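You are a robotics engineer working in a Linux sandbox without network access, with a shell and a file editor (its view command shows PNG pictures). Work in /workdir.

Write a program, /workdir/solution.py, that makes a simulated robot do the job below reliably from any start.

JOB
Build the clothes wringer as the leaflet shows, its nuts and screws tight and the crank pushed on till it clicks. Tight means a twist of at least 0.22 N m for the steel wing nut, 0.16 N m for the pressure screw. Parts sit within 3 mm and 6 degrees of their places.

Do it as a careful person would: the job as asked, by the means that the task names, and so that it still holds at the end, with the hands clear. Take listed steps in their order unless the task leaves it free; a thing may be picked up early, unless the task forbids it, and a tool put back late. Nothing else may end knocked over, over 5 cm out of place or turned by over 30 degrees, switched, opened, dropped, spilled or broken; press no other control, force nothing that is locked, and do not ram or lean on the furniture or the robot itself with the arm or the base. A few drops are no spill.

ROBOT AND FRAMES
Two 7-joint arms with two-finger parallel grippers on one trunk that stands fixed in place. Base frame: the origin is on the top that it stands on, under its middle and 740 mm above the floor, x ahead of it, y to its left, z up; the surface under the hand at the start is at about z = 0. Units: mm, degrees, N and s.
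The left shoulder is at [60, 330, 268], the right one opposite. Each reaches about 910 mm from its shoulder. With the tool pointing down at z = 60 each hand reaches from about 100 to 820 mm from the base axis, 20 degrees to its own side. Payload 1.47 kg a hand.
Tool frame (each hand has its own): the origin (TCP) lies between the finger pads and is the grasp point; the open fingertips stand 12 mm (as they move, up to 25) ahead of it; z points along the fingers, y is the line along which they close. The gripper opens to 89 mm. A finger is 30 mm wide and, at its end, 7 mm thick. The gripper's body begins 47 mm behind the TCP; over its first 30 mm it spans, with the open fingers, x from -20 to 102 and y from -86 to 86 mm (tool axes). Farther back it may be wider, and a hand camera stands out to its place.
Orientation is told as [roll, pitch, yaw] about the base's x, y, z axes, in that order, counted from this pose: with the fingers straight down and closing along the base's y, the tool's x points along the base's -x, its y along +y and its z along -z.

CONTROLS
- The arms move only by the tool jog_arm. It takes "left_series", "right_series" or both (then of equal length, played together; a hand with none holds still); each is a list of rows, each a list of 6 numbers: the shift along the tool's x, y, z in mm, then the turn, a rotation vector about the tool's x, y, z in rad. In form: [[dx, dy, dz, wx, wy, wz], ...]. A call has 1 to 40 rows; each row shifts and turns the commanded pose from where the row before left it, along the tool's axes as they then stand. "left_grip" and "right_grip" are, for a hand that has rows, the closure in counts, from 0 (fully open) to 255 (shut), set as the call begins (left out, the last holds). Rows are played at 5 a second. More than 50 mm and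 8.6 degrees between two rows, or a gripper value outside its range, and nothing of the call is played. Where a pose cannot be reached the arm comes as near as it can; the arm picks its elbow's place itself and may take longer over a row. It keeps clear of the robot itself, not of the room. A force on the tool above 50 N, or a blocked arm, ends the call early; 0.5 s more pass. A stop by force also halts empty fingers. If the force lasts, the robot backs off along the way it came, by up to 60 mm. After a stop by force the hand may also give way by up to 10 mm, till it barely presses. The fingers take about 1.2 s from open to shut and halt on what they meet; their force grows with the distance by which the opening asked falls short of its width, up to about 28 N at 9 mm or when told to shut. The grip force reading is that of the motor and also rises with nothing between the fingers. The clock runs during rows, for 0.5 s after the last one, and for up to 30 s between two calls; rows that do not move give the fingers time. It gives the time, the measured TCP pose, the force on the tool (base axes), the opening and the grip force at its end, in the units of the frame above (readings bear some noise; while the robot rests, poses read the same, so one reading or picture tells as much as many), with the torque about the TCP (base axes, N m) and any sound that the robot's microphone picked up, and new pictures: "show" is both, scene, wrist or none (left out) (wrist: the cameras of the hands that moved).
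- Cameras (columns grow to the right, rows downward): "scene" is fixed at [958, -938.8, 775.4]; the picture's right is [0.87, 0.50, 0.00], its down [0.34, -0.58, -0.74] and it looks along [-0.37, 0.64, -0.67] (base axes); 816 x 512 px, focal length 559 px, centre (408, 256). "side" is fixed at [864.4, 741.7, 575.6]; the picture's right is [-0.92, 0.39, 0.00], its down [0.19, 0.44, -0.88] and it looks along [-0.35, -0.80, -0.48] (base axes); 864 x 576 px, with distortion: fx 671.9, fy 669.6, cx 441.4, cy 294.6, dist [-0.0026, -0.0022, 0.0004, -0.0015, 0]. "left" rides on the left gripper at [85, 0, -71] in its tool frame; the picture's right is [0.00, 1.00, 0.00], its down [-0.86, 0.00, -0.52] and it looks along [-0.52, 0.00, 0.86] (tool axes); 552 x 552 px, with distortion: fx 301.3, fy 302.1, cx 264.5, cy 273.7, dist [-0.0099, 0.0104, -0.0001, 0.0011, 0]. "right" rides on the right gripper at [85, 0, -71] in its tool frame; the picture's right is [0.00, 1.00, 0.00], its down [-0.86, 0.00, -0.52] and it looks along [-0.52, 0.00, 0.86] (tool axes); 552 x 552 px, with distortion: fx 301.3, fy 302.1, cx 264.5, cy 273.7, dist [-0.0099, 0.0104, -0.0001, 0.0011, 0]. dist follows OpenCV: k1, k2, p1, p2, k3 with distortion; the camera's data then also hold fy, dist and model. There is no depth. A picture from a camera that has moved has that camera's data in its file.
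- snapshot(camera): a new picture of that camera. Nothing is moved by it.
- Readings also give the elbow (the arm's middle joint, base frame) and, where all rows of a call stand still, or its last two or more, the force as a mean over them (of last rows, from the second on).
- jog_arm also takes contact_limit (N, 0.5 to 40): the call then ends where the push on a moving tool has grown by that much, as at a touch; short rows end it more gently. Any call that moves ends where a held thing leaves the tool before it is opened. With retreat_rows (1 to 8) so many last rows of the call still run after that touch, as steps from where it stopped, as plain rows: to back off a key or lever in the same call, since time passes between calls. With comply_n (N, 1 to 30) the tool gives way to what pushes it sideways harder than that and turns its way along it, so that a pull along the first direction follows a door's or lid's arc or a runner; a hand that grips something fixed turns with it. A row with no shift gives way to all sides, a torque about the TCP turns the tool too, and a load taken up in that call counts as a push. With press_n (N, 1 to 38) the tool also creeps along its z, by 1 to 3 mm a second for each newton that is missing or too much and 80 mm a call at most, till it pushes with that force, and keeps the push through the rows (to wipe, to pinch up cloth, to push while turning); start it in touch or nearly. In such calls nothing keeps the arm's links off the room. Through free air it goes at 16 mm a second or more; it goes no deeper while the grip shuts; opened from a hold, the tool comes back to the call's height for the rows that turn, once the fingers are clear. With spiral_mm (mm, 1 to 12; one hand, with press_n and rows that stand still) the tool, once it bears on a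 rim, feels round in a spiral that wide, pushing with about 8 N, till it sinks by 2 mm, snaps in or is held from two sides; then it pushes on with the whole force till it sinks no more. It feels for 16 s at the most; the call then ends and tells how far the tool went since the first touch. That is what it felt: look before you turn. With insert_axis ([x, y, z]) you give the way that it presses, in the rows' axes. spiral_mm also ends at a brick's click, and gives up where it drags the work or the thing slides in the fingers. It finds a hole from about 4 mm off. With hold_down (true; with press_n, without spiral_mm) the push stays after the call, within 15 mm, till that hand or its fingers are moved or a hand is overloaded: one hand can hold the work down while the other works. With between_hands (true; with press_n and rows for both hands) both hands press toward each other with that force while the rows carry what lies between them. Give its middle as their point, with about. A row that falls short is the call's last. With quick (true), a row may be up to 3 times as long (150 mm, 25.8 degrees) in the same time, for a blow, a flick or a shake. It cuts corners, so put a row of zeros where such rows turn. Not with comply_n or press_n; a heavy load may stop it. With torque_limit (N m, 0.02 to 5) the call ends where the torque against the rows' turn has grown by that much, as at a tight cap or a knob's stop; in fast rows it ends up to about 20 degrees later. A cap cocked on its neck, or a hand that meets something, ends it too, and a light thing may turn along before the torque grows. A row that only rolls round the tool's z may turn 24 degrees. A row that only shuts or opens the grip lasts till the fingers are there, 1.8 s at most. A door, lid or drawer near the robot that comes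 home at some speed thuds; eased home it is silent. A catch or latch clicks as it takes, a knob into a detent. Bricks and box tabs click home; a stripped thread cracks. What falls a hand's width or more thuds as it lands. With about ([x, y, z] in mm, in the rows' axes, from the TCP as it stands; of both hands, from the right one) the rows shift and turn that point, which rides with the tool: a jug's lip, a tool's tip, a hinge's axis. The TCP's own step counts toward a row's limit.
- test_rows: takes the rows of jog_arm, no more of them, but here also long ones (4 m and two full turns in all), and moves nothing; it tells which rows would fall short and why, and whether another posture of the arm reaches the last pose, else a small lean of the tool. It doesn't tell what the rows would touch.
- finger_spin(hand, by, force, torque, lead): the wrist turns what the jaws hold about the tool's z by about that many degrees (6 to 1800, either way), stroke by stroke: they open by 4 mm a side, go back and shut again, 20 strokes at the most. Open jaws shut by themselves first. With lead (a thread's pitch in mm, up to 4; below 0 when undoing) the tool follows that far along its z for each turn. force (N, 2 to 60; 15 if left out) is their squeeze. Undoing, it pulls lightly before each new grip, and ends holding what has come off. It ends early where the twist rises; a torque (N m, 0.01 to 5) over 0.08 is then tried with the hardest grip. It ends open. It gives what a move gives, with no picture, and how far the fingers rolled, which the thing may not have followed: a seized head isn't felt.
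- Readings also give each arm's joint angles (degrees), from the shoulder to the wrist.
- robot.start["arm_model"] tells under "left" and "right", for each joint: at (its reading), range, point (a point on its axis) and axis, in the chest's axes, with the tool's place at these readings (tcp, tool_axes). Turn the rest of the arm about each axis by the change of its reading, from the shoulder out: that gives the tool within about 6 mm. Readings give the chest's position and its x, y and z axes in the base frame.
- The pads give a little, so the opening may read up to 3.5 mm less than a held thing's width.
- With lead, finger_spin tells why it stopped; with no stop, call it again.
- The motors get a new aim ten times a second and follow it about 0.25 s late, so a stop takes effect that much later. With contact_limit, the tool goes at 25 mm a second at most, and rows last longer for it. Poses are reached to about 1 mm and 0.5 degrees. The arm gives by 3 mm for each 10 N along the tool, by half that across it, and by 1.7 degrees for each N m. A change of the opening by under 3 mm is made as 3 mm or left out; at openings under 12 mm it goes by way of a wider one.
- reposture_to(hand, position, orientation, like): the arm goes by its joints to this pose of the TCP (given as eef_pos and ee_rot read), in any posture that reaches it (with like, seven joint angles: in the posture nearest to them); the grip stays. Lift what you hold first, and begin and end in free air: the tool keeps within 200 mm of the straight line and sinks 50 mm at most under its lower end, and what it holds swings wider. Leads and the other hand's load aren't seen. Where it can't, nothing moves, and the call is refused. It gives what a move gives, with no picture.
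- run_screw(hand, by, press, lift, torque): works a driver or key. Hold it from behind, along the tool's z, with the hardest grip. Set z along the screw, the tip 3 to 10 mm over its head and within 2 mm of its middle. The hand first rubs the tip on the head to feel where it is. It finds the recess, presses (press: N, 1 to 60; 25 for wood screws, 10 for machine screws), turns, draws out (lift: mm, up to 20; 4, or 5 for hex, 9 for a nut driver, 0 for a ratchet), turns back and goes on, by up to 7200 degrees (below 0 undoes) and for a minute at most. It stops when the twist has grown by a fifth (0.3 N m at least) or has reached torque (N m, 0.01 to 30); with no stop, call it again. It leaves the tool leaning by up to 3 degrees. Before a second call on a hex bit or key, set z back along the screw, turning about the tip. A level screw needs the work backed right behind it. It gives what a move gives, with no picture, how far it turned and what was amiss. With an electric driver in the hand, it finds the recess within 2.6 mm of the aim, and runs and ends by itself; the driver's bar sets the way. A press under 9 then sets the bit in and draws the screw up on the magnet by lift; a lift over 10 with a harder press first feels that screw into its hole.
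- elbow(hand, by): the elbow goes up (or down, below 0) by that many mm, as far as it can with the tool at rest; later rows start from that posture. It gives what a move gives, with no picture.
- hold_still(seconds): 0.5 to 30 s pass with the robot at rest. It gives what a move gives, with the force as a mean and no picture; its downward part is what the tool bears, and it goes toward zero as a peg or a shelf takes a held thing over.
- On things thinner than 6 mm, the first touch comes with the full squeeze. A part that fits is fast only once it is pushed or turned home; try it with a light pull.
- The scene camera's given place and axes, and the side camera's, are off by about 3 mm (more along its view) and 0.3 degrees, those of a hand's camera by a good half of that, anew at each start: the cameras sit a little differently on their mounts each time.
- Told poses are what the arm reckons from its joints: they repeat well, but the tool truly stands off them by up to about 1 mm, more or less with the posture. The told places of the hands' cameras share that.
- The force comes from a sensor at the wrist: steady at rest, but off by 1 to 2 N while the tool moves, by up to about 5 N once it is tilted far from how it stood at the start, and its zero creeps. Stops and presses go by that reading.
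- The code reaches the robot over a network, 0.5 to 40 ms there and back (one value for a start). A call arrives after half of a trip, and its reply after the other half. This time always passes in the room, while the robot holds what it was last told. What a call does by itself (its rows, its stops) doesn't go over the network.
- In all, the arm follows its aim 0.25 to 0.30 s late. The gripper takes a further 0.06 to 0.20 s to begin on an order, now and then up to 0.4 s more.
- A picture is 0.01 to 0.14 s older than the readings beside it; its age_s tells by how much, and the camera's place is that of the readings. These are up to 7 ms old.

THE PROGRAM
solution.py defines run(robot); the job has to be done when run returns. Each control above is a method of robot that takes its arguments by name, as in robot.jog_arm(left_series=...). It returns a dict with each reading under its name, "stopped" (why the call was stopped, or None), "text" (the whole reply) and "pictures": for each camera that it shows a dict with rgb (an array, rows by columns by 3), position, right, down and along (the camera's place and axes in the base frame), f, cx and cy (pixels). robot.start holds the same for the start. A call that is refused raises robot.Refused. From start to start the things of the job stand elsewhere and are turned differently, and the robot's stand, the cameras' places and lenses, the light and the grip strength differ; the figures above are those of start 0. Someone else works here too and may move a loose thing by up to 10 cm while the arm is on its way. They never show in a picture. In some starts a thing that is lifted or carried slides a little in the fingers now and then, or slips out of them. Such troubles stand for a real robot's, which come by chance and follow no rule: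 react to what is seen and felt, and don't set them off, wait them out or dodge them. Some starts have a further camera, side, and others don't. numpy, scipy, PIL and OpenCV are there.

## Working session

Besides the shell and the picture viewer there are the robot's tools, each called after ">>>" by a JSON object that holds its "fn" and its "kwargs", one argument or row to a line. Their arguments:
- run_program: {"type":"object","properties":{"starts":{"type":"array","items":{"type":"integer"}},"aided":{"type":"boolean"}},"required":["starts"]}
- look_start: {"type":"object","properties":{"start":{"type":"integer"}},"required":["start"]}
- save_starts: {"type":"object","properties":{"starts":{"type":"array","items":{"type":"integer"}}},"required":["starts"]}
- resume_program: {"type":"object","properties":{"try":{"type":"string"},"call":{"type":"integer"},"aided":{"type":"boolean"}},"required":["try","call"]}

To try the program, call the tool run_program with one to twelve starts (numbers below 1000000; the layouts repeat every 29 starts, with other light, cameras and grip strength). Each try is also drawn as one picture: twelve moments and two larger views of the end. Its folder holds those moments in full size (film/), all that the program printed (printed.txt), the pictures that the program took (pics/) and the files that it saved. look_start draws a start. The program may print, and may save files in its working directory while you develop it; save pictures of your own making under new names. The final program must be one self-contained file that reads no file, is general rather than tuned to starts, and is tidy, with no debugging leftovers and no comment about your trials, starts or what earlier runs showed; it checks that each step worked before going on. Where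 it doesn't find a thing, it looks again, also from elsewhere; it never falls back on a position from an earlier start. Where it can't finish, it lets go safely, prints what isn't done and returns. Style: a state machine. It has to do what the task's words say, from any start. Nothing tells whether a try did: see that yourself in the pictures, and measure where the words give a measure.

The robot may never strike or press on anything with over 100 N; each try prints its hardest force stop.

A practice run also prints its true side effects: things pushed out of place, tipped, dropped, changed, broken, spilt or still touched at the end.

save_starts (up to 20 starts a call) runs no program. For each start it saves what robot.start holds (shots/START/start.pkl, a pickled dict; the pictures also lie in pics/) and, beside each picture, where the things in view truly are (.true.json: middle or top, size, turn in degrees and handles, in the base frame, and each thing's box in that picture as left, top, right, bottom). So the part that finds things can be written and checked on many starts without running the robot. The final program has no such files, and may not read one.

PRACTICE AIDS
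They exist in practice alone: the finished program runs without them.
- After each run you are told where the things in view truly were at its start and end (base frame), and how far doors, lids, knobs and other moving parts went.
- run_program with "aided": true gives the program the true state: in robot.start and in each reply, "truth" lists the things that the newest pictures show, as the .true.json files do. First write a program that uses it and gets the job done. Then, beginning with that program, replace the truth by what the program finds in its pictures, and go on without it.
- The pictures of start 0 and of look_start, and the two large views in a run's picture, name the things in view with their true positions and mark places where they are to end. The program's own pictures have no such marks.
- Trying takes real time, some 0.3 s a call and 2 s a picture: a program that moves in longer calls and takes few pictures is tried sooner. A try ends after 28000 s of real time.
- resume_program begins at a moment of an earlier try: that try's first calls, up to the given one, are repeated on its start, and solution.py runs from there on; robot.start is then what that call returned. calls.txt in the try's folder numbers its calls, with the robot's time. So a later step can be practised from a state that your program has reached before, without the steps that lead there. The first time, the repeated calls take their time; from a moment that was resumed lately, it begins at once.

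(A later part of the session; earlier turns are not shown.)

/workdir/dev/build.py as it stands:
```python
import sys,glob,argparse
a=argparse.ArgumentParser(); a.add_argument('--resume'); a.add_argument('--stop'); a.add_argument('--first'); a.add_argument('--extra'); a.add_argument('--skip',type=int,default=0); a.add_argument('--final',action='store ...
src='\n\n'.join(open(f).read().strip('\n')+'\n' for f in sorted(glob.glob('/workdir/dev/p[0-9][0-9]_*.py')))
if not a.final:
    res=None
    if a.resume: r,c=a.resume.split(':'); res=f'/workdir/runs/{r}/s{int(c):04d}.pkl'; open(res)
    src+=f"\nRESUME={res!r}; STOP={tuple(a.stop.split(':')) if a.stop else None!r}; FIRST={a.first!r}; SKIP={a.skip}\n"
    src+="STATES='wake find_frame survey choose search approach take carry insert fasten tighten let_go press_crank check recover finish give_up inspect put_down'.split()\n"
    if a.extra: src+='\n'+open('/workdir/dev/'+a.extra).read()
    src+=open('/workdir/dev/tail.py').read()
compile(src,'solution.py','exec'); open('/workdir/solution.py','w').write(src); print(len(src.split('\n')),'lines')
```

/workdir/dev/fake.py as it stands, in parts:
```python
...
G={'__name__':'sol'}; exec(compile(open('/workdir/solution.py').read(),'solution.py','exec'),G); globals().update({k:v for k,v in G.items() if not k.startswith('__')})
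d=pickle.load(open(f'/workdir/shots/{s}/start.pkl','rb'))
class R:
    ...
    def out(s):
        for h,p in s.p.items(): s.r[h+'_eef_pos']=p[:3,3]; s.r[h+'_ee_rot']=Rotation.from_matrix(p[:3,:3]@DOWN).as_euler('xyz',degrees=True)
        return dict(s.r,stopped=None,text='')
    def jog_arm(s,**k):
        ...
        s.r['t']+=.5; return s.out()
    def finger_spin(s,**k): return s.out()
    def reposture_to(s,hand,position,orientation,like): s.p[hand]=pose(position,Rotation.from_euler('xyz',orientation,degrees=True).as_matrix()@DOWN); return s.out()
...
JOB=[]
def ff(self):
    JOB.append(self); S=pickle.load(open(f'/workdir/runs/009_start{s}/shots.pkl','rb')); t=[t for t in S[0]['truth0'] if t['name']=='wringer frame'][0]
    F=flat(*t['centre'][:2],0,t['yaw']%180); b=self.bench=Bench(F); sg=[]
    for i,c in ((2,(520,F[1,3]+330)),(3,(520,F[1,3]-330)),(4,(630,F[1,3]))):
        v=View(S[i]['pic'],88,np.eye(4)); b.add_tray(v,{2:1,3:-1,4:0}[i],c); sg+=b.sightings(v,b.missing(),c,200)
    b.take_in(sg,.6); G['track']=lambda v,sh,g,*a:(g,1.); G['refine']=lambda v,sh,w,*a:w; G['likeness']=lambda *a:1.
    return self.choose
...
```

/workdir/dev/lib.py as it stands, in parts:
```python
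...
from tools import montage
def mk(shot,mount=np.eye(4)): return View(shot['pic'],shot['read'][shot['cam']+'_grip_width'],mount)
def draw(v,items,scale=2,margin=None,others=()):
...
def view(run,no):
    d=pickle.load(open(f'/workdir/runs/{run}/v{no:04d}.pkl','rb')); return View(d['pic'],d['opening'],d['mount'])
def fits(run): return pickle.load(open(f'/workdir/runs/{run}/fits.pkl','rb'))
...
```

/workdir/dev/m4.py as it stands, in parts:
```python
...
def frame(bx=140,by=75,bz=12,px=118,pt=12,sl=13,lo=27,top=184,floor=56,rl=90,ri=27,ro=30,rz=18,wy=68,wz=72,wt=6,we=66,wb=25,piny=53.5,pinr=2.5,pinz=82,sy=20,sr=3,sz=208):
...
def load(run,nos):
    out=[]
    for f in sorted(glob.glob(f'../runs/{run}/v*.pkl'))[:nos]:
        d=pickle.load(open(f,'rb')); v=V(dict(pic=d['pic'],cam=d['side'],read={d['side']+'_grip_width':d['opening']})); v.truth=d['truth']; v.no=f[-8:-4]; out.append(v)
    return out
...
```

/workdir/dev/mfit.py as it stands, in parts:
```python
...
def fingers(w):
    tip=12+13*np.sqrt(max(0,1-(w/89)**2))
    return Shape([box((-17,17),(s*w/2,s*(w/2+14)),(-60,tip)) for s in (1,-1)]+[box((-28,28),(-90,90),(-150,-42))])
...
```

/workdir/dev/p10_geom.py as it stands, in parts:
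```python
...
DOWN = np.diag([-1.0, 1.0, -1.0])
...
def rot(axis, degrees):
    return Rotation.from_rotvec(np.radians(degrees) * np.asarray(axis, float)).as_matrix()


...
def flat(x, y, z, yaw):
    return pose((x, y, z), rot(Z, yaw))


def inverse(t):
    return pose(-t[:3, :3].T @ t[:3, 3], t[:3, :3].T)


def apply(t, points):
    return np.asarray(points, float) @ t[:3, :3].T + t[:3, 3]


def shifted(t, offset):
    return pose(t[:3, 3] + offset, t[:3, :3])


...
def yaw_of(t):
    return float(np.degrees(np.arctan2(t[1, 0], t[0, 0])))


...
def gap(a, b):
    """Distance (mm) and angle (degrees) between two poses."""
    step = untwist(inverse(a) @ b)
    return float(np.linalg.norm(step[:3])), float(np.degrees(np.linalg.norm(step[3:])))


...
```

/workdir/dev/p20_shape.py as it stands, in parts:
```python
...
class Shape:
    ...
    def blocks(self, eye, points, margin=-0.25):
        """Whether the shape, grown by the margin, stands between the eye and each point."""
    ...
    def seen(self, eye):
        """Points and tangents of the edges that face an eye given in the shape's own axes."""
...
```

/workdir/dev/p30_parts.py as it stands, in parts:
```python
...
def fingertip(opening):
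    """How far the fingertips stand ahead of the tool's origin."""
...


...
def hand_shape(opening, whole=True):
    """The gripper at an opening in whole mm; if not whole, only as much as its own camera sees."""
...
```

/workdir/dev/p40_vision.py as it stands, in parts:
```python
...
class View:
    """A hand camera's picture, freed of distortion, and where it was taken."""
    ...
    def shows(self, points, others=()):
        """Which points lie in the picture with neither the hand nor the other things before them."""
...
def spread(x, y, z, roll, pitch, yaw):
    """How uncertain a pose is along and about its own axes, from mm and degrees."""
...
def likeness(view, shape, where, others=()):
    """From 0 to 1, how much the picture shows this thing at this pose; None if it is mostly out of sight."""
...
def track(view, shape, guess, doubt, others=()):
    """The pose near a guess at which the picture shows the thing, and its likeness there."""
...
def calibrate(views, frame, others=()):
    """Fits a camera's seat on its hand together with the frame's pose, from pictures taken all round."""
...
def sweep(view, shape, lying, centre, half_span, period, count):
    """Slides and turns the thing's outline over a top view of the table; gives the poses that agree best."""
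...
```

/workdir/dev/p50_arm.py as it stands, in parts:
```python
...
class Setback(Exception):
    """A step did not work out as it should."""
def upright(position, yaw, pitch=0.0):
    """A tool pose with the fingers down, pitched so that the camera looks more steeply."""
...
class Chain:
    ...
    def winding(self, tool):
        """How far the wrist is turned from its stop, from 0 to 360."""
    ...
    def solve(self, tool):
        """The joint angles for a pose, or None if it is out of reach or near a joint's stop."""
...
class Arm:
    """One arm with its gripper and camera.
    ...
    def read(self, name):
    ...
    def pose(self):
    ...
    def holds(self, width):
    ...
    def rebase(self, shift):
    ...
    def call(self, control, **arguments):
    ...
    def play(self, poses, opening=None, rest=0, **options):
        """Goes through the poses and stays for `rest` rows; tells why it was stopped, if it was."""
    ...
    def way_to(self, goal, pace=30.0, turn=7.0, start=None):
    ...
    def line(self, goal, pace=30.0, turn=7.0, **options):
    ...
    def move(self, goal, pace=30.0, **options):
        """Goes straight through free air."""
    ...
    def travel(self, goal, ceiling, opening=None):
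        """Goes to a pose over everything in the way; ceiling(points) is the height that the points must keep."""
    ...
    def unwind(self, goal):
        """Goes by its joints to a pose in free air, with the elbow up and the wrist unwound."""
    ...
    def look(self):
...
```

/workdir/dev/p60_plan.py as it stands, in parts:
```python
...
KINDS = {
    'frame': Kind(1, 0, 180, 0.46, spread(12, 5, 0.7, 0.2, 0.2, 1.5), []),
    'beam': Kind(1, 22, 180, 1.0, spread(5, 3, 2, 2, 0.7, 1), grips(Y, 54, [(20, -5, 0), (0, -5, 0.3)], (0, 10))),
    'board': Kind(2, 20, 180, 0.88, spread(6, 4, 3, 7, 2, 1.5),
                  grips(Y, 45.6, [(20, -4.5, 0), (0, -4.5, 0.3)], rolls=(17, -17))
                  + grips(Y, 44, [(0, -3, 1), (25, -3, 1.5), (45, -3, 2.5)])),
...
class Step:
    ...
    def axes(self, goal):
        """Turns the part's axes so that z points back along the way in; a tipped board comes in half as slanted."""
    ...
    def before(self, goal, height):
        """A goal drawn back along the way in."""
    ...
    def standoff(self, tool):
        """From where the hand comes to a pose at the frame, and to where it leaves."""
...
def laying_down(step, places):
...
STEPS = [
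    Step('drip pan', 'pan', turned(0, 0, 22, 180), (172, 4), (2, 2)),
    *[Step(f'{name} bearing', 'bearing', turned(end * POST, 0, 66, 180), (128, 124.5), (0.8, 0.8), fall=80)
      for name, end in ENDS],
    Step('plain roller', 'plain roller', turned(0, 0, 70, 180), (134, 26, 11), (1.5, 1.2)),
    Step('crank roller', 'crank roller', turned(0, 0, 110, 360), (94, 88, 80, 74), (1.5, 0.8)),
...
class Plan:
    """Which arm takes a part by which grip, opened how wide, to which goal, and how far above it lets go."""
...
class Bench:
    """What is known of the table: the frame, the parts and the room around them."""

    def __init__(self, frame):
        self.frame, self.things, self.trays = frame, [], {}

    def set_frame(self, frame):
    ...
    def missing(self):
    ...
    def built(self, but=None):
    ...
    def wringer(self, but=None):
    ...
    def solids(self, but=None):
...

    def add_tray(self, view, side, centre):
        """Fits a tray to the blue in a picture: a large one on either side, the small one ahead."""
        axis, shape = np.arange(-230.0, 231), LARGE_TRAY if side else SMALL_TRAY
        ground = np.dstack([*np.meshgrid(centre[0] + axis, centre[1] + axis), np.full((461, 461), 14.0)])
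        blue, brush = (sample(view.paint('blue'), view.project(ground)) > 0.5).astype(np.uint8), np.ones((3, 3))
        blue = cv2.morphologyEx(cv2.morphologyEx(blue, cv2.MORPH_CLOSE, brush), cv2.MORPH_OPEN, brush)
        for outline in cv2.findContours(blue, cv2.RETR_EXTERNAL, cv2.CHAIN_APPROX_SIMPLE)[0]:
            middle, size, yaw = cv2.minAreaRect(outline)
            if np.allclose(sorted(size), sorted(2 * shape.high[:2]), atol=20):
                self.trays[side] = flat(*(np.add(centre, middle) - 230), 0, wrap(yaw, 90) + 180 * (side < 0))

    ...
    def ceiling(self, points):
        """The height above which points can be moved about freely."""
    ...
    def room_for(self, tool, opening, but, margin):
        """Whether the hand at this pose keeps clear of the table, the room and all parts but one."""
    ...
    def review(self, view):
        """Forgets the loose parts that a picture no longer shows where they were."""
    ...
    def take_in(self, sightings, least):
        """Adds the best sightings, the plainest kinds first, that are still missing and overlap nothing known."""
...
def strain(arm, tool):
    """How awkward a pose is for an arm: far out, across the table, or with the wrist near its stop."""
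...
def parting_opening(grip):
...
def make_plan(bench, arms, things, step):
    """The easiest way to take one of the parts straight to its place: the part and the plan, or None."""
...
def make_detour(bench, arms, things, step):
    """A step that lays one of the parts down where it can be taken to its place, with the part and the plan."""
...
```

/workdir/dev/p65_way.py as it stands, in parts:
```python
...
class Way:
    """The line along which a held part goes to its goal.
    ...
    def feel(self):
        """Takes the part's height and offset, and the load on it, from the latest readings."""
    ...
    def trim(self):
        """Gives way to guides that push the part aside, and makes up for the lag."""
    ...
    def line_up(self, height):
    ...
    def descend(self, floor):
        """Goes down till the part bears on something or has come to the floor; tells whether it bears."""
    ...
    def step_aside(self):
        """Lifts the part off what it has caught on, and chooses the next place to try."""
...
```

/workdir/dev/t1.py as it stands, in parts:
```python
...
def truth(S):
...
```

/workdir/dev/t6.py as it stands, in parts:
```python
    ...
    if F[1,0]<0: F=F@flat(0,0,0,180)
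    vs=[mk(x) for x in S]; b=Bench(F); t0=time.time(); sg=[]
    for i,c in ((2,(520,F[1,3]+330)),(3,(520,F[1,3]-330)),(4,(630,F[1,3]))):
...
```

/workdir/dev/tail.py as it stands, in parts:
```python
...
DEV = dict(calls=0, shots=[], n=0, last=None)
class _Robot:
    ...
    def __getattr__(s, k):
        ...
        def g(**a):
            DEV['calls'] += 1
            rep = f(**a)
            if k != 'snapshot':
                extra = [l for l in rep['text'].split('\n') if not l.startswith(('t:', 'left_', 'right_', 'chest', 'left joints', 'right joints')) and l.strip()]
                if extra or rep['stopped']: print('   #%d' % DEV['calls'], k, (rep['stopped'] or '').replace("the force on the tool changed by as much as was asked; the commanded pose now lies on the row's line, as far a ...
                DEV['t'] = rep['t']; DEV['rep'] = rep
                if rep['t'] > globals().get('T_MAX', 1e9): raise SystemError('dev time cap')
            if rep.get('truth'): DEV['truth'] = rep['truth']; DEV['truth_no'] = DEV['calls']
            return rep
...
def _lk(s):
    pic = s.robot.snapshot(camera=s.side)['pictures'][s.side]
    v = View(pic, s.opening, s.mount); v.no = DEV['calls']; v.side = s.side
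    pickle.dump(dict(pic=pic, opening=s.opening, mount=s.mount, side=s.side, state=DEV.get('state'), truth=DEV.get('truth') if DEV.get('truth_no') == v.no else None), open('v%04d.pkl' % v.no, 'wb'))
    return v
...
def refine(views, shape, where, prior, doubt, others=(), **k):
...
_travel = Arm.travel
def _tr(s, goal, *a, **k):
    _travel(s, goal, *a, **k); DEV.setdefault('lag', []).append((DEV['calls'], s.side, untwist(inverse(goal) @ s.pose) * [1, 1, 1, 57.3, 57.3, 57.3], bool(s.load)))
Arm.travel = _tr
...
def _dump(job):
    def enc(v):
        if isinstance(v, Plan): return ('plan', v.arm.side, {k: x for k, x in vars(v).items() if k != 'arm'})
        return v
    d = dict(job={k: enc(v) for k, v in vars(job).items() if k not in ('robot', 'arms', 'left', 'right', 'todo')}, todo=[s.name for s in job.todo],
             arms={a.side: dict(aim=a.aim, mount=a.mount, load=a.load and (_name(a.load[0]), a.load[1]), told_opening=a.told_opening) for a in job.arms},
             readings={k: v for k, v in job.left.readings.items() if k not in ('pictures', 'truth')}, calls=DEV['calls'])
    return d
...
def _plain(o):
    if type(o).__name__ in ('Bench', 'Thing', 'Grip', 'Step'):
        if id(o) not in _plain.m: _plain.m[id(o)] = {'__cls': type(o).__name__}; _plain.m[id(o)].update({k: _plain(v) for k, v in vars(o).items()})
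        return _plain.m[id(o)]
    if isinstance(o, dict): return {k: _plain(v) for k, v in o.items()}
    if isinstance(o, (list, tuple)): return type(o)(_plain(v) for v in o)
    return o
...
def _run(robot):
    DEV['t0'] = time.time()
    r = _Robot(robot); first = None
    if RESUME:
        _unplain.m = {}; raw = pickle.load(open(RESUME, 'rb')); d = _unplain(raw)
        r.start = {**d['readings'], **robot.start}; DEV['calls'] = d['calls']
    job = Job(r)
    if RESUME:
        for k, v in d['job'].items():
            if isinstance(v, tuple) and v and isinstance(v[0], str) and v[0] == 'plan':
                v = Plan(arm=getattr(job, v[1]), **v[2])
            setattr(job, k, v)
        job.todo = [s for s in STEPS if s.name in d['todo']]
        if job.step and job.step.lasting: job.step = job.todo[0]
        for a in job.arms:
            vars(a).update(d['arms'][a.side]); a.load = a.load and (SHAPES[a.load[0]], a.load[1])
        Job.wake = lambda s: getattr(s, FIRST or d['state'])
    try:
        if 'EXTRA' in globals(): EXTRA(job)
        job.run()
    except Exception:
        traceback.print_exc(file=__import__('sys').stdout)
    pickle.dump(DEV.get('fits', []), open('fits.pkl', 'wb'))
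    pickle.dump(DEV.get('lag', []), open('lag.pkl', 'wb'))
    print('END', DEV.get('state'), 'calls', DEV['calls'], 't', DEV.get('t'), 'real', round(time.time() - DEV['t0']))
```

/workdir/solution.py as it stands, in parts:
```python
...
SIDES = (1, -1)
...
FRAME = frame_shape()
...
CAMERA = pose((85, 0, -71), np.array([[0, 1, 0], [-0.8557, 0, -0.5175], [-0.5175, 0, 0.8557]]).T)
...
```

```bash
cd /workdir/dev; cat > p70_job.py <<'EOF'
# ---------------------------------------------------------------- the job

PATIENCE = 7


class Job:
    """The state machine. Each state is a method that returns the next state."""

    def __init__(self, robot):
        self.robot, readings = robot, dict(robot.start)
        self.left, self.right = self.arms = [Arm(robot, side, readings) for side in ('left', 'right')]
        self.bench, self.frame_known, self.todo = None, False, list(STEPS)
        self.step = self.thing = self.plan = self.site = self.way = self.last_seen = None
        self.ways_out, self.setbacks, self.searches = [], 0, 0

    @property
    def arm(self):
        return self.plan.arm

    def run(self):
        state = self.wake
        while state:
            try:
                state = state()
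            except (Setback, self.robot.Refused) as trouble:
                print(f'Setback: {trouble}')
                self.setbacks += 1
                state = self.recover if self.setbacks < PATIENCE + 3 else None
        if self.todo:
            print('Not done:', ', '.join(step.name for step in self.todo))

    # ---- getting about

    def home(self, arm):
        if arm is self.right:
            return upright((400, -600, 380), 150)
        return upright((520, self.bench.frame[1, 3] + 560 if self.bench else 330, 400), 180)

    def park(self, arm):
        if gap(arm.pose, self.home(arm))[0] > 20:
            arm.travel(self.home(arm), self.bench.ceiling)

    def go(self, arm, goal, opening=None):
        """Takes a hand to a pose, with the other arm out of its way."""
        self.park(self.right if arm is self.left else self.left)
        arm.travel(goal, self.bench.ceiling, opening)

    def look_at(self, spot, distance, choice=0, thing=None):
        """A picture of a spot by the handiest arm: from above, or aslant from where most of a built-in thing shows.

        Further choices look from other sides.
        """
        options = []
        for arm, yaw in itertools.product(self.arms, range(0, 360, 45 if thing else 90)):
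            tool = upright((0, 0, 0), yaw_of(self.bench.frame) + yaw, -10 if thing else 14)
            tool = shifted(tool, spot - apply(tool @ CAMERA, (0, -0.15 * distance, distance)))
            skin = apply(tool, hand_shape(89).skin)
            tool = shifted(tool, Z * max(0.0, np.max(self.bench.ceiling(skin) - skin[:, 2])))
            if arm.chain.solve(tool) is not None:
                hidden = self.bench.hidden(thing, (tool @ CAMERA)[:3, 3]) if thing else 0
                options.append((strain(arm, tool) + gap(arm.pose, tool)[0] / 600 + 8 * hidden, arm, tool))
        if not options:
            raise Setback('no hand can look there')
        _, arm, tool = sorted(options, key=lambda option: option[0])[choice % len(options)]
        self.go(arm, tool, 89)
        return arm.look()

    # ---- looking round

    def wake(self):
        for arm in (self.right, self.left):
            arm.move(shifted(arm.aim, Z * (390 - arm.aim[2, 3])), pace=45)
        self.left.unwind(self.home(self.left))
        self.right.unwind(upright((480, -150, 350), 180, 6))
        return self.find_frame

    def find_frame(self):
        sort = KINDS['frame']
        if self.bench:
            self.park(self.left)
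        for x, y in ((480, -150), (520, -40), (440, -280)):
            self.right.travel(upright((x, y, 350), 180, 6), lambda points: 280.0, 89)
            view = self.right.look()
            guesses = sweep(view, FRAME, np.eye(4), (470, y), 230, sort.period, 4)
            where, likely = max((track(view, FRAME, guess, sort.doubt) for _, guess in guesses), key=lambda found: found[1])
            if likely > 0.55 * sort.usual:
                self.bench = self.bench or Bench()
                self.bench.set_frame(where if where[1, 0] > 0 else where @ flat(0, 0, 0, 180))
                return self.survey
        raise Setback('the frame is not to be seen')

    def tray_spot(self, side):
        return self.bench.frame[:3, 3] + ((60, side * 330, 0) if side else (165, 0, 0))

    def survey(self):
        """Each hand measures the frame from three sides, which also settles its camera, and looks over its trays."""
        bench, sightings = self.bench, []
        x, y, _ = bench.frame[:3, 3]
        for arm, side, trays in ((self.left, 1, (1,)), (self.right, -1, (0, -1))):
            views = []
            for yaw in (180 + side * 90, 180, 180 - side * 150):
                self.go(arm, upright((x, y + side * 85, 295), yaw, 10), 89)
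                views.append(arm.look())
            arm.mount, frame = calibrate(views, bench.frame, bench.built())
            if arm is self.left:
                bench.set_frame(frame)
            else:
                arm.rebase(flat(*bench.frame[:3, 3], yaw_of(bench.frame)) @ inverse(flat(*frame[:3, 3], yaw_of(frame))))
            for tray in trays if bench.missing() else ():
                spot = self.tray_spot(tray)
                self.go(arm, upright(spot + (-15, 0, 260 if tray else 240), 180, 14))
                view = arm.look()
                bench.add_tray(view, tray, spot[:2])
                sightings += bench.sightings(view, bench.missing(), spot[:2], 220)
        bench.take_in(sightings, 0.6)
        self.frame_known = True
        return self.choose

    def search(self):
        """Looks for a part where it was seen last, then over the trays and the frame, each time from another side."""
        spots = [self.tray_spot(side) for side in (0, -1, 1)] + [self.bench.frame[:3, 3] - (110, 0, 0)]
        if self.last_seen is not None:
            spots.insert(0, self.last_seen * (1, 1, 0))
        turn, index = divmod(self.searches, len(spots))
        if turn == 2:
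            print(f'No {self.step.kind} is to be found that can be taken.')
            return self.finish
        self.searches += 1
        view = self.look_at(spots[index], 330 if self.step.long else 260, turn)
        self.bench.review(view)
        self.bench.take_in(self.bench.sightings(view, self.bench.missing(), spots[index][:2], 190), 0.65)
        return self.choose

    # ---- taking a part

    def choose(self):
        self.thing = self.plan = self.way = None
        if not self.todo or self.setbacks >= PATIENCE:
            return self.finish
        if not self.frame_known:
            return self.find_frame
        self.step = self.todo[0]
        loose = self.bench.loose(self.step.kind)
        found = make_plan(self.bench, self.arms, loose, self.step)
        if found:
            self.thing, self.plan = found
            return self.approach
        found = make_detour(self.bench, self.arms, loose, self.step)
        if found:
            self.step, self.thing, self.plan = found
            return self.approach
        return self.search

    def forget(self):
        self.bench.things.remove(self.thing)
        self.last_seen, self.searches = self.thing.pose[:3, 3], 0
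        self.thing = self.plan = self.way = None

    def approach(self):
        """Comes down to the part in two stages and measures it at each."""
        arm, thing, plan, sort = self.arm, self.thing, self.plan, KINDS[self.thing.kind]
        self.go(arm, shifted(thing.pose @ plan.grip.pose @ pose((0, 0, -30)), Z * 70), plan.opening)
        others, far = self.bench.solids(thing), arm.look()
        guess = thing.pose
        thing.pose, likely = track(far, thing.shape, guess, sort.doubt, others)
        if likely < 0.55 * sort.usual:
            raise Setback(f'the {thing.kind} is no longer where it was')
        if not self.bench.room_for(thing.pose @ plan.grip.pose, plan.opening, thing, 0.2):
            self.setbacks += 1
            return self.choose
        self.ways_out = [arm.aim]
        arm.move(thing.pose @ plan.grip.pose @ pose((0, 0, -28)), rest=1)
        near = arm.look()
        thing.pose = refine([far, near], thing.shape, thing.pose, guess, sort.doubt, others)
        if (likeness(near, thing.shape, thing.pose, others) or likely) < 0.45 * sort.usual:
            raise Setback(f'the {thing.kind} is no longer where it was')
        return self.take

    def take(self):
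        arm, thing, grip = self.arm, self.thing, self.plan.grip
        tool = thing.pose @ grip.pose
        near = tool @ pose((0, 0, -20))
        self.ways_out.append(arm.aim)
        grip.cost += 1.5
        if arm.play(arm.way_to(near, 5) + arm.way_to(tool, 3.5, start=near), contact_limit=5):
            raise Setback(f'the fingers met something beside the {thing.kind}')
        miss = (inverse(arm.pose) @ tool)[:3, 3] * (1, 0, 1)
        arm.grip(0)
        if not arm.holds(grip.width):
            raise Setback(f'the fingers shut to {arm.opening:.1f} mm on the {thing.kind}')
        grip.cost -= 1.5
        arm.load, self.ways_out = (thing.shape, pose(miss) @ inverse(grip.pose)), []
        arm.move(shifted(arm.aim, Z * 32), pace=8)
        return self.carry

    # ---- putting it in

    def over(self, height):
        """The tool's pose that has the held part at a height on its way in."""
        return self.site @ self.step.before(self.plan.goal, height) @ inverse(self.arm.load[1])

    def gauge(self, view):
        """Where a picture shows the held part, and whether it has slid in the fingers."""
        (shape, held), into = self.arm.load, np.kron(np.eye(2), self.plan.grip.pose[:3, :3] ** 2)
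        usual, slid = (track(view, shape, view.tool @ held, np.sqrt(into @ doubt ** 2), self.bench.wringer())
                       for doubt in (spread(0.7, 0.4, 0.7, 0.3, 0.6, 0.2), spread(1.5, 0.5, 4, 1.5, 5, 0.3)))
        return (slid[0], True) if slid[1] > usual[1] + 0.1 else (usual[0], False)

    def compare(self):
        """Measures the held part and the frame in one picture."""
        arm, view = self.arm, self.arm.look()
        where, _ = self.gauge(view)
        arm.load = (self.thing.shape, inverse(view.tool) @ where)
        if self.step.lasting:
            others = [(self.thing.shape, where)] + self.bench.built()
            self.site = refine([view], FRAME, self.site, self.site, spread(1, 1, 0.4, 0.1, 0.1, 0.2), others)
            if (likeness(view, FRAME, self.site, others) or 1) < 0.4 * KINDS['frame'].usual:
                self.frame_known = False
                raise Setback('the frame is no longer where it was')

    def carry(self):
        arm, step = self.arm, self.step
        self.site, self.way = self.bench.frame, None
        outside = step.standoff(self.over(step.rims[0] + 4))
        aside = step.long and step.lasting and not step.aslant
        self.go(arm, shifted(outside, X * 65 + Z * max(0.0, 285 - outside[2, 3])) if aside else outside)
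        self.compare()
        if aside:
            self.go(arm, step.standoff(self.over(step.rims[0] + 4)))
        self.ways_out = [arm.aim]
        arm.move(self.over(step.rims[0] + 6), pace=12, rest=3)
        self.compare()
        self.way = Way(arm, step, self.site, self.plan.goal)
        self.way.line_up(step.rims[0] + 2)
        return self.insert

    def insert(self):
        step, way, release = self.step, self.way, self.plan.release
        bears = way.descend(release or (0 if step.aslant else -5))
        if bears and way.height > release + step.lands:
            return self.try_beside
        return self.thread if step.twist else self.let_go

    def try_beside(self):
        """The part has caught on something: unless it has slid in the fingers, it is tried a little aside."""
        way = self.way
        height = way.height
        way.step_aside()
        if way.hunt.tries > 7:
            raise Setback(f'the {self.step.name} does not go in')
        if way.hunt.tries % 3 == 1 and self.gauge(self.arm.look())[1]:
            raise Setback(f'the {self.step.name} has slid in the fingers')
        way.line_up(height + 2)
        return self.insert

    def thread(self):
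        """Gives a nut or screw its first turn under a light push, and tries with a light pull if it has taken."""
        way = self.way
        third = (self.arm.chain.winding(self.arm.aim) - 40) / 3
        for _ in range(3):
            way.turn(third, way.told - self.step.pitch / 3, 8)
            way.trim()
        height = way.height
        way.go(height + 1, height + 2.2)
        if way.force[2] < -2.5:
            way.go(height)
            return self.tighten
        way.go(height + 3)
        way.turn(-3 * third, height + 3, 8)
        way.go(height)
        return self.try_beside

    def tighten(self):
        """Turns the wings half round at a time, and in small steps once they begin to resist."""
        arm, step, way, grip = self.arm, self.step, self.way, self.plan.grip
        height, snug = way.height, False
        arm.load, way.hold = None, inverse(grip.pose)
        for _ in range(70):
            if arm.chain.winding(arm.aim) < 45:
                way.turn(-180, height, 22.5, opening=46, rest=0)
                arm.grip(0)
                if arm.opening < grip.width / 2:
                    break
                height = max(height - step.pitch / 2, -1)
                way.feel()
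                way.trim()
            if snug or way.turn(arm.chain.winding(arm.aim) - 40, height, 15, torque_limit=0.1):
                way.turn(2, height, 2)
            snug = way.torque[2] > 0.1
            if way.torque[2] > 1.5 * step.twist:
                return self.let_go
            way.trim()
        raise Setback(f'the {step.name} does not come tight')

    def let_go(self):
        arm, thing = self.arm, self.thing
        thing.pose = arm.pose @ self.way.hold @ inverse(self.step.axes(self.plan.goal))
        arm.grip(parting_opening(self.plan.grip))
        arm.load = self.way = None
        away = self.step.standoff(arm.aim)
        arm.move(away if self.step.aslant else shifted(away, Z * 20), pace=10, rest=1)
        self.ways_out = []
        if not self.step.lasting:
            thing.pose = self.site @ self.plan.goal
            return self.choose
        return self.press_crank if thing.kind == 'crank' else self.check

    def prop(self, end, x, z, opening):
        """The pose in which the fingertips bear on the frame's end with their corners."""
        lean = rot(Y, end * 30) @ rot(Z, 90 + end * 90) @ DOWN
        return self.site @ pose((x, 0, z) - lean @ (-15.5, 0, fingertip(opening)), lean)

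    def squeeze(self, steps):
        """Moves both hands toward each other by so many mm; gives what was heard."""
        shifts = [self.site[:3, 0] * -end * step for end, step in zip(SIDES, steps)]
        rows = {f'{arm.side}_series': [[*(shift @ arm.aim[:3, :3]).tolist(), 0, 0, 0]] + [[0] * 6] * 2
                for arm, shift in zip(self.arms, shifts)}
        reply = self.left.call('jog_arm', **rows)
        for arm, shift in zip(self.arms, shifts):
            arm.aim = arm.pose if reply['stopped'] else shifted(arm.aim, shift)
        return reply['text']

    def press_crank(self):
        """The right hand backs the far post while the left one pushes the crank's hub home."""
        along, hub = self.site[:3, 0], (inverse(self.site) @ self.thing.pose)[0, 3] + 6.3
        self.go(self.right, self.prop(-1, -152, 104, 30), 30)
        self.left.travel(self.prop(1, hub + 12, 110, 0), self.bench.ceiling, 0)
        self.squeeze((0, 0))
        free = [arm.wrench for arm in self.arms]
        self.right.line(self.prop(-1, -126, 104, 30), pace=1.5, contact_limit=3)
        self.left.line(self.prop(1, 165, 110, 0), pace=1.5, contact_limit=3)

        def pushes():
            return np.array([end * (arm.wrench - zero)[:3] @ along for end, arm, zero in zip(SIDES, self.arms, free)])

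        clicked = False
        for _ in range(30):
            if clicked or pushes()[0] > 46:
                break
            clicked = 'click' in self.squeeze(np.clip((min(pushes()[0] + 5, 48) - pushes()) * 0.17, -2, 2))
        for _ in range(8):
            if pushes().max() > 5:
                self.squeeze(-np.minimum(pushes() * 0.17, 2))
        for _ in range(2):
            self.squeeze((-10, -10))
        self.park(self.right)
        if not clicked:
            raise Setback('the crank does not click')
        return self.check

    def seat(self):
        """Where the part should now be, in the frame's axes."""
        goal, left = self.plan.goal, inverse(self.site) @ self.thing.pose
        if self.thing.kind == 'board':
            return flat(0, np.sign(goal[1, 3]) * 53, 78, 0)
        if self.thing.kind == 'crank':
            return pose((163, 0, 110), rot(X, -90))
        return flat(*goal[:3, 3], yaw_of(left)) if self.step.twist else goal

    def check(self):
        """Looks whether the part sits in its place: from where the hand is, then from better places."""
        bench, thing, seat = self.bench, self.thing, self.seat()
        thing.pose = self.site @ seat
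        doubt = spread(1, 1, 1.5, 0.01 if 'roller' in thing.kind else 1.5, 1.5, 0.01 if thing.kind == 'spring' else 1)
        for choice in range(3):
            view = self.look_at(thing.pose[:3, 3], 230, choice - 1, thing) if choice else self.arm.look()
            where, likely = track(view, thing.shape, thing.pose, doubt, bench.wringer())
            if likely > 0.55 * KINDS[thing.kind].usual and gap(where, thing.pose)[0] < 3:
                break
        thing.seat = seat
        bench.set_frame(bench.frame)
        self.todo.pop(0)
        self.setbacks, self.searches, self.last_seen = 0, 0, None
        return self.choose

    # ---- trouble, and the end

    def recover(self):
        """Backs out; then tries again with the part in hand, lays it back, or looks for it anew."""
        if not self.plan:
            return self.choose if self.bench else self.find_frame if self.setbacks < 3 else None
        arm, step, way = self.arm, self.step, self.way
        arm.play([], rest=3)
        if arm.load and not arm.holds(self.plan.grip.width):
            self.thing.pose, arm.load = arm.pose @ arm.load[1], None
        if not arm.load:
            arm.grip(parting_opening(self.plan.grip) if way else self.plan.opening)
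        elif way and way.told < step.rims[0] + 4:
            way.go(*np.arange(way.told + 3, step.rims[0] + 8, 3), contact_limit=10)
        while self.ways_out:
            arm.move(self.ways_out.pop(), pace=10)
        if not arm.load:
            self.forget()
            return self.search
        if step.lasting and (not self.frame_known or self.setbacks % 3 == 0 or self.setbacks >= PATIENCE):
            self.plan.grip.cost += 1.5
            self.plan.goal, self.plan.release = inverse(self.bench.frame) @ self.thing.pose, 0.0
            self.step = laying_down(step, [self.plan.goal])
        return self.carry

    def finish(self):
        for arm in self.arms:
            self.park(arm)
        return None


def run(robot):
    Job(robot).run()
EOF
python - <<'EOF'
def sub(f, a, b):
    s = open(f).read(); assert s.count(a) == 1, (f, a, s.count(a)); open(f, 'w').write(s.replace(a, b))
sub('p60_plan.py', '''    def __init__(self, frame):
        self.frame, self.things, self.trays = frame, [], {}''', '''    def __init__(self):
        self.frame, self.things, self.trays = np.eye(4), [], {}''')
sub('p60_plan.py', '''    def add_tray(self''', '''    def hidden(self, thing, eye):
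        """The share of a thing's edges that the wringer hides from an eye."""
        points = apply(thing.pose, thing.shape.seen(apply(inverse(thing.pose), eye))[0])
        return float(np.mean(np.any([shape.blocks(apply(inverse(where), eye), apply(inverse(where), points), 0.3)
                                     for shape, where in self.wringer(thing)], 0)))

    def add_tray(self''')
sub('build.py', "carry insert fasten tighten let_go", "carry insert try_beside thread tighten let_go")
t = 'tail.py'
sub(t, "v = View(pic, s.opening, s.mount);", "v = View(pic, s.opening, s.mount, s.shift);")
sub(t, "mount=s.mount, side=s.side, state", "mount=s.mount, shift=s.shift, side=s.side, state")
sub(t, "        if isinstance(v, Plan): return ('plan', v.arm.side, {k: x for k, x in vars(v).items() if k != 'arm'})",
       "        if isinstance(v, (Plan, Way)): return (type(v).__name__, v.arm.side, {k: x for k, x in vars(v).items() if k != 'arm'})")
sub(t, "dict(aim=a.aim, mount=a.mount,", "dict(aim=a.aim, mount=a.mount, shift=a.shift,")
sub(t, "in ('Bench', 'Thing', 'Grip', 'Step'):", "in ('Bench', 'Thing', 'Grip', 'Step', 'Hunt'):")
sub(t, """            if isinstance(v, tuple) and v and isinstance(v[0], str) and v[0] == 'plan':
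                v = Plan(arm=getattr(job, v[1]), **v[2])""", """            if isinstance(v, tuple) and v and isinstance(v[0], str) and v[0] in ('Plan', 'Way'):
                o = object.__new__(globals()[v[0]]); vars(o).update(v[2], arm=getattr(job, v[1])); v = o""")
sub(t, "        if job.step and job.step.lasting: job.step = job.todo[0]", "        if job.step and job.step.lasting and job.todo and job.step.name == job.todo[0].name: job.step = job.todo[0]\n        if job.way: job.way.step = job.step")
sub(t, "_NM = {", '''_play = Way.play
def _wp(s, poses, opening=None, rest=2, **limit):
    out = _play(s, poses, opening, rest, **limit)
    print('     %s t%.0f h %.1f/%.1f' % ('STOP' if out else '    ', DEV.get('t', 0), s.height, s.told), 'off', s.offset.round(1), 'want', s.wanted.round(1), 'F', s.force.round(1), 'T', s.torque, ('spin %.0f w %.1f' % (s.spin, s.arm.opening)) if s.spin else '')
    return out
Way.play = _wp
_NM = {''')
sub(t, "def _tr(s, goal, *a, **k):\n    _travel(s, goal, *a, **k);", "def _tr(s, goal, *a, **k):\n    _travel(s, goal, *a, **k); DEV.setdefault('elbow', []).append((DEV['calls'], s.side, s.read('elbow')));")
sub(t, "    pickle.dump(DEV.get('lag', []), open('lag.pkl', 'wb'))", "    pickle.dump(DEV.get('lag', []), open('lag.pkl', 'wb')); pickle.dump(DEV.get('elbow', []), open('elbow.pkl', 'wb'))")
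sub(t, "if extra or rep['stopped']: print(", "if k == 'elbow': print('   elbow', a, '->', rep[a['hand'] + '_elbow'])\n                if extra or (rep['stopped'] and 'asked' not in rep['stopped']): print(")
sub('lib.py', "return View(d['pic'],d['opening'],d['mount'])", "return View(d['pic'],d['opening'],d['mount'],d.get('shift',np.eye(4)))")
sub('lib.py', "_grip_width'],mount)", "_grip_width'],mount,np.eye(4))")
sub('t6.py', "b=Bench(F);", "b=Bench(); b.set_frame(F);")
sub('fake.py', "b=self.bench=Bench(F);", "b=self.bench=Bench(); b.set_frame(F); self.frame_known=True;")
sub('fake.py', "View(S[i]['pic'],88,np.eye(4))", "View(S[i]['pic'],88,np.eye(4),np.eye(4))")
sub('fake.py', "    def finger_spin(s,**k): return s.out()", "    def elbow(s,**k): return s.out()")
sub('fake.py', "        return dict(s.r,stopped=None,text='')", """        st=G['DEV'].get('state',('',))[0]
        for h in s.p:
            s.r[h+'_ft_force']=np.array([0,0,-4.*(st=='thread')]); s.r[h+'_wrist_torque']=np.array([0,0,.5*(st=='tighten' and JOB[0].way.spin<200 and np.random.rand()<.3)]); s.r[h+'_elbow']=[0,0,900]
        return dict(s.r,stopped=None,text='click' if st=='press_crank' and np.random.rand()<.2 else '')""")
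EOF
python build.py && OMP_NUM_THREADS=1 timeout 550 python fake.py 7; grep -vE '^     |fit v' /tmp/fake_start7/log.txt | grep -E 'approach|Setback|Not done|Error|END|File|line' | cut -c1-170
```

```text
1886 lines
END ('finish', 'left saddle') calls 154 t 258.3999999999951 real 29
[4 t=2 r=11] approach: drip pan ('left', array([-22.  ,   0.  ,  21.58]), np.float64(0.0), 64.0, 0.0, True, 0)
[27 t=44 r=14] approach: right bearing ('right', array([ 0.  , 15.  , 25.45]), np.float64(0.6), 47.0, 51.0, True, 0)
[47 t=76 r=15] approach: left bearing ('right', array([ 0.  , 15.  , 25.45]), np.float64(0.0), 47.0, 51.0, True, 0)
[66 t=105 r=15] approach: plain roller ('right', array([-22.  ,   0.  ,  14.85]), np.float64(0.0), 50.0, 0.0, True, 0)
[92 t=147 r=16] approach: crank roller ('right', array([ 0.  ,  0.  , 14.85]), 0.0, 54.0, 0.0, True, 0)
[114 t=185 r=16] approach: right saddle ('right', array([ 0.  , 15.  , 16.45]), np.float64(0.0), 47.0, 12.0, True, 0)
Not done: left saddle, right spring, left spring, pressure bar, top beam, right wing nut, left wing nut, right pressure screw, left pressure screw, near feed board, far f
END ('finish', 'left saddle') calls 154 t 258.3999999999951 real 29
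```

```bash
cd /workdir/dev; tail -22 /tmp/fake_start7/log.txt | cut -c1-150; OMP_NUM_THREADS=1 timeout 550 python t6.py 7,23 p
```

```text
[133 t=212 r=16] choose: left saddle 
[133 t=212 r=17] search: left saddle 
[135 t=215 r=17] choose: left saddle 
[135 t=215 r=19] search: left saddle 
[137 t=218 r=19] choose: left saddle 
[137 t=218 r=20] search: left saddle 
[140 t=224 r=20] choose: left saddle 
[140 t=224 r=21] search: left saddle 
[143 t=231 r=22] choose: left saddle 
[143 t=231 r=23] search: left saddle 
[145 t=234 r=23] choose: left saddle 
[145 t=234 r=24] search: left saddle 
[147 t=240 r=25] choose: left saddle 
[147 t=240 r=26] search: left saddle 
[150 t=247 r=26] choose: left saddle 
[150 t=247 r=27] search: left saddle 
[153 t=255 r=27] choose: left saddle 
[153 t=255 r=29] search: left saddle 
No saddle is to be found that can be taken.
[153 t=255 r=29] finish: left saddle 
Not done: left saddle, right spring, left spring, pressure bar, top beam, right wing nut, left wing nut, right pressure screw, left pressure screw, ne
END ('finish', 'left saddle') calls 154 t 258.3999999999951 real 29
7 12 s ['nut'] [('spring', 0.95, 48)] 3
  drip pan left [-22.     0.    21.58] 0.0 open 64.0 yaw 180 92 lean 0 rel 0.0 0.1
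  right bearing right [ 0.   15.   25.45] 0.6 open 47.0 yaw 82 182 lean 0 rel 51.0 2.7
  left bearing right [ 0.   15.   25.45] 0.0 open 47.0 yaw 177 182 lean 0 rel 51.0 1.1
  plain roller right [-22.     0.    14.85] 0.0 open 50.0 yaw 180 272 lean 0 rel 0.0 0.3
  crank roller right [ 0.    0.   14.85] 0.0 open 54.0 yaw 179 272 lean 0 rel 0.0 0.1
  right saddle right [ 0.   15.   16.45] 0.0 open 47.0 yaw 180 182 lean 0 rel 12.0 0.1
  left saddle NONE 0.7
  right spring right [ 0.    0.   42.46] 0.0 open 31.5 yaw 180 182 lean 0 rel 32.0 6.8
  left spring right [ 0.    0.   42.46] 0.0 open 31.5 yaw 180 182 lean 0 rel 32.0 4.5
  pressure bar left [-20.     0.    18.51] 0.0 open 46.0 yaw 180 92 lean 0 rel 0.0 0.1
  top beam left [-20.     0.    16.93] 0.0 open 68.0 yaw 180 92 lean 0 rel 0.0 0.1
  right wing nut right [ 0.    0.   36.98] 0.0 open 17.5 yaw 274 332 lean 0 rel 0.0 0.1
  left wing nut NONE 0.0
  right pressure screw right [ 0.   0.  60.7] 0.0 open 21.4 yaw 273 332 lean 0 rel 0.0 0.2
  left pressure screw right [ 0.   0.  60.7] 0.0 open 21.4 yaw 272 332 lean 0 rel 0.0 0.1
  near feed board NONE 1.4
  far feed board NONE 0.6
  crank right [ 0.   18.72 22.1 ] 1.1 open 24.0 yaw 93 182 lean 36 rel 0.0 0.2
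23 11 s ['nut'] [('screw', 0.79, 0), ('spring', 0.98, 49), ('nut', 0.79, 0)] 3
  drip pan right [-22.     0.    21.58] 0.0 open 64.0 yaw 180 269 lean 0 rel 0.0 0.1
  right bearing right [  0.   -15.    25.45] 0.6 open 47.0 yaw 181 179 lean 0 rel 51.0 2.7
  left bearing right [ 0.   15.   25.45] 0.0 open 47.0 yaw 176 179 lean 0 rel 51.0 1.2
  plain roller right [22.    0.   14.85] 0.0 open 54.0 yaw 177 269 lean 0 rel 0.0 0.1
  crank roller right [ 0.    0.   14.85] 0.0 open 54.0 yaw 176 269 lean 0 rel 0.0 0.1
  right saddle right [ 0.   15.   16.45] 0.0 open 47.0 yaw 177 179 lean 0 rel 12.0 0.2
  left saddle right [ 0.   15.   16.45] 0.0 open 47.0 yaw 175 179 lean 0 rel 3.0 0.1
  right spring right [ 0.    0.   42.46] 0.0 open 31.5 yaw 180 179 lean 0 rel 32.0 7.9
  left spring right [ 0.    0.   42.46] 0.0 open 31.5 yaw 180 179 lean 0 rel 32.0 3.7
  pressure bar left [-20.     0.    18.51] 0.0 open 46.0 yaw 180 89 lean 0 rel 0.0 0.0
  top beam left [-20.     0.    16.93] 0.0 open 68.0 yaw 182 89 lean 0 rel 0.0 0.0
  right wing nut right [ 0.    0.   36.98] 0.0 open 17.5 yaw 270 299 lean 0 rel 0.0 0.1
  left wing nut NONE 0.0
  right pressure screw right [ 0.   0.  60.7] 0.0 open 21.4 yaw 270 329 lean 0 rel 0.0 0.2
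  left pressure screw right [ 0.   0.  60.7] 0.0 open 21.4 yaw 269 329 lean 0 rel 0.0 0.1
  near feed board NONE 1.2
  far feed board NONE 0.4
  crank right [ 0.   18.72 22.1 ] 1.1 open 24.0 yaw 89 179 lean 44 rel 0.0 0.2
```

```bash
cd /workdir/dev; cat t1.py; cat > t11.py <<'EOF'
from t1 import *
import sys
for s in map(int,sys.argv[1].split(',')):
    S=pickle.load(open(f'../runs/009_start{s}/shots.pkl','rb')); tr=truth(S); F=[T for k,T,_ in tr if k=='frame'][0]
    if F[1,0]<0: F=F@flat(0,0,0,180)
    vs=[mk(x) for x in S]; b=Bench(); b.set_frame(F); sg=[]
    for i,c in ((2,(520,F[1,3]+330)),(3,(520,F[1,3]-330)),(4,(630,F[1,3]))):
        sg+=b.sightings(vs[i],list(KINDS)[1:],c,200)
    out=[]
    for k in list(KINDS)[1:]:
        seen=[]; 
        for q,t in sorted([x for x in sg if x[1].kind==k],key=lambda x:-x[0]):
            if all(np.linalg.norm((t.pose-u.pose)[:2,3])>8 for _,u,_ in seen):
                d,kk=min((np.linalg.norm((T-t.pose)[:2,3]),kk) for kk,T,_ in tr)
                seen.append((q,t,'ok' if kk==k and d<15 else kk if d<8 else '?'))
        out.append(k+' '+' '.join('%.2f%s'%(q,'' if w=='ok' else ':'+w) for q,t,w in seen[:KINDS[k].count+1]))
    print(s,' | '.join(out),flush=True)
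EOF
ls ../runs | grep 009; (OMP_NUM_THREADS=1 python t11.py 1,5,6,7,10 > /tmp/a.txt & OMP_NUM_THREADS=1 python t11.py 14,15,22,23 > /tmp/b.txt; wait); cat /tmp/a.txt /tmp/b.txt
```

```text
from lib import *
NM={'drip pan':'pan','brass bearing':'bearing','plain roller':'plain roller','crank roller':'crank roller','saddle block':'saddle','coil spring':'spring','pressure bar':'bar','top beam':'beam','steel wing nut':'nut','pressure screw':'screw','feed board':'board','wringer frame':'frame'}
REST={'frame':0,'pan':14,'bearing':14,'plain roller':24,'crank roller':24,'saddle':18,'spring':4,'bar':20,'beam':22,'nut':4,'screw':4,'board':20,'crank':15}
def truth(S):
    out=[]
    for t in S[0]['truth0']:
        k=NM[t['name']]; c=np.array(t['centre']); T=flat(c[0],c[1],c[2],t['yaw'])
        if k in('frame','spring','nut','screw'): T[2,3]=REST[k]
        if 'roller' in k: T=T@pose(rotation=rot(Z,-90))
        if k=='crank roller': T=T@pose((-13.5,0,0))
        out.append((k,T,t['tilt']))
    return out
if __name__=='__main__':
  for s in (1,5,6,7,10,14,15,22,23):
    S=pickle.load(open(f'../runs/009_start{s}/shots.pkl','rb')); tr=truth(S); F=[T for k,T,_ in tr if k=='frame'][0]
    vs=[mk(x) for x in S]; t0=time.time()
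    c=sweep(vs[5],FRAME,np.eye(4),(460,F[1,3]+30),250,180,3); t1=time.time()
    T,q=track(vs[5],FRAME,c[0][1],spread(3,3,1,.2,.2,1.5))
    m,T2=calibrate(vs[5:8],T)
    print(s,[round(a,2) for a,_ in c],round(q,2),'err',(T2-F)[:3,3],round(wrap(yaw_of(T2)-yaw_of(F),180),2),round(tilt_of(T2),2),'mount',untwist(m)*[1,1,1,57,57,57],[round(likeness(v,FRAME,T2),2) for v in vs[5:8]],round(t1-t0,2),round(time.time()-t1,2))
009_start1
009_start10
009_start14
009_start15
009_start16
009_start22
009_start23
009_start26
009_start5
009_start6
009_start7
009_start8
1 beam 1.06 0.40:board | board 1.06 1.00 0.52:? | bar 1.03 0.54:? | crank roller 1.14 0.38:? | plain roller 1.17 0.82:crank roller | pan 1.17:plain roller 1.05 | crank 1.02:? 0.34:? | saddle 1.55 1.37 0.72:bearing | bearing 1.39 1.34 0.43:? | screw 1.43:? 0.97 0.54:? | spring 1.12:? 0.93 0.92 | nut 1.43:? 1.13 0.56:?
5 beam 1.02 0.37:? | board 1.08 1.00 0.46:beam | bar 0.91 0.52:? | crank roller 1.14 0.45:? | plain roller 1.15 0.75:crank roller | pan 1.12 0.83:? | crank 1.03:? 0.34:? | saddle 1.32 1.21 0.47:bearing | bearing 1.10 1.07 0.43:? | screw 1.22 1.20:? 0.70:? | spring 0.98:? 0.94:nut 0.93 | nut 1.20:? 1.01 0.51:?
6 beam 1.08 0.39:board | board 1.15 0.91 0.60 | bar 1.07 0.52:? | crank roller 1.16 0.32:? | plain roller 1.14 0.79:crank roller | pan 0.82 0.81:? | crank 1.05:? 0.34:? | saddle 1.19 1.09 0.32:? | bearing 1.31 0.97 0.45:? | screw 1.52:? 1.08 0.26:? | spring 1.01 0.96:? 0.96:screw | nut 1.23:? 1.05 0.68:?
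7 beam 1.08 0.38:? | board 1.06 0.88 0.48:beam | bar 1.03 0.53:? | crank roller 1.01 0.38:? | plain roller 1.12 0.73:crank roller | pan 0.97 0.89 | crank 1.01:? 0.58:? | saddle 1.25 1.01 0.73:? | bearing 1.11 1.07 0.47:? | screw 1.20:? 0.88 0.52:? | spring 0.95:? 0.91 0.79 | nut 1.40:? 1.05 0.60:?
10 beam 1.01 0.38:board | board 1.06 0.85 0.45:beam | bar 0.96 0.55:? | crank roller 1.01 0.46:? | plain roller 1.07 0.73:crank roller | pan 0.97 0.76 | crank 0.97:? 0.19:? | saddle 1.13 0.94 0.76:bearing | bearing 1.21 0.98 0.50:? | screw 1.35:? 0.86 0.61:? | spring 1.03:? 0.94 0.89:nut | nut 1.12:? 0.81 0.64:?
14 beam 0.99 0.40 | board 1.04 0.95 0.48:? | bar 0.87 0.50:? | crank roller 1.08 0.47:? | plain roller 1.20 0.85:crank roller | pan 1.13 0.68:? | crank 1.08:? 0.38:? | saddle 1.27 1.23 0.75:bearing | bearing 1.33 0.95 0.85:? | screw 1.30:? 0.99 0.59 | spring 0.95:? 0.90 0.81:nut | nut 1.26:? 1.04 0.52:?
15 beam 1.05 0.46:board | board 1.09 0.78 0.46:beam | bar 0.86 0.49:? | crank roller 1.14 0.62:plain roller | plain roller 1.19 0.78:crank roller | pan 1.05 0.79 | crank 1.00:? 0.26:? | saddle 1.15 1.14 0.54:bearing | bearing 1.26 1.16 0.77:? | screw 1.37:? 0.95 0.32 | spring 0.93:? 0.92 0.85 | nut 1.16:? 0.64:? 0.62:?
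22 beam 1.07 0.41:board | board 1.09 1.00 0.47:beam | bar 0.87 0.49:? | crank roller 0.98 0.43:? | plain roller 1.03 0.72:crank roller | pan 1.03 0.79:? | crank 0.93:? 0.23:? | saddle 1.12 0.90 0.52:? | bearing 1.26 1.05 0.44:? | screw 1.15:? 0.80 0.54:? | spring 0.98 0.92:? 0.76:nut | nut 1.01:? 0.82 0.49:?
23 beam 1.06 0.47:board | board 1.11 0.90 0.46:? | bar 0.80 0.46:? | crank roller 1.07 0.48:? | plain roller 1.10 0.74:crank roller | pan 1.05 0.70 | crank 1.01:? 0.50:? | saddle 1.13 1.02 0.64:bearing | bearing 1.05 1.03 0.57:? | screw 1.35:? 0.79 0.54:? | spring 0.98:? 0.95 0.90 | nut 1.08:? 0.79 0.51:?
```

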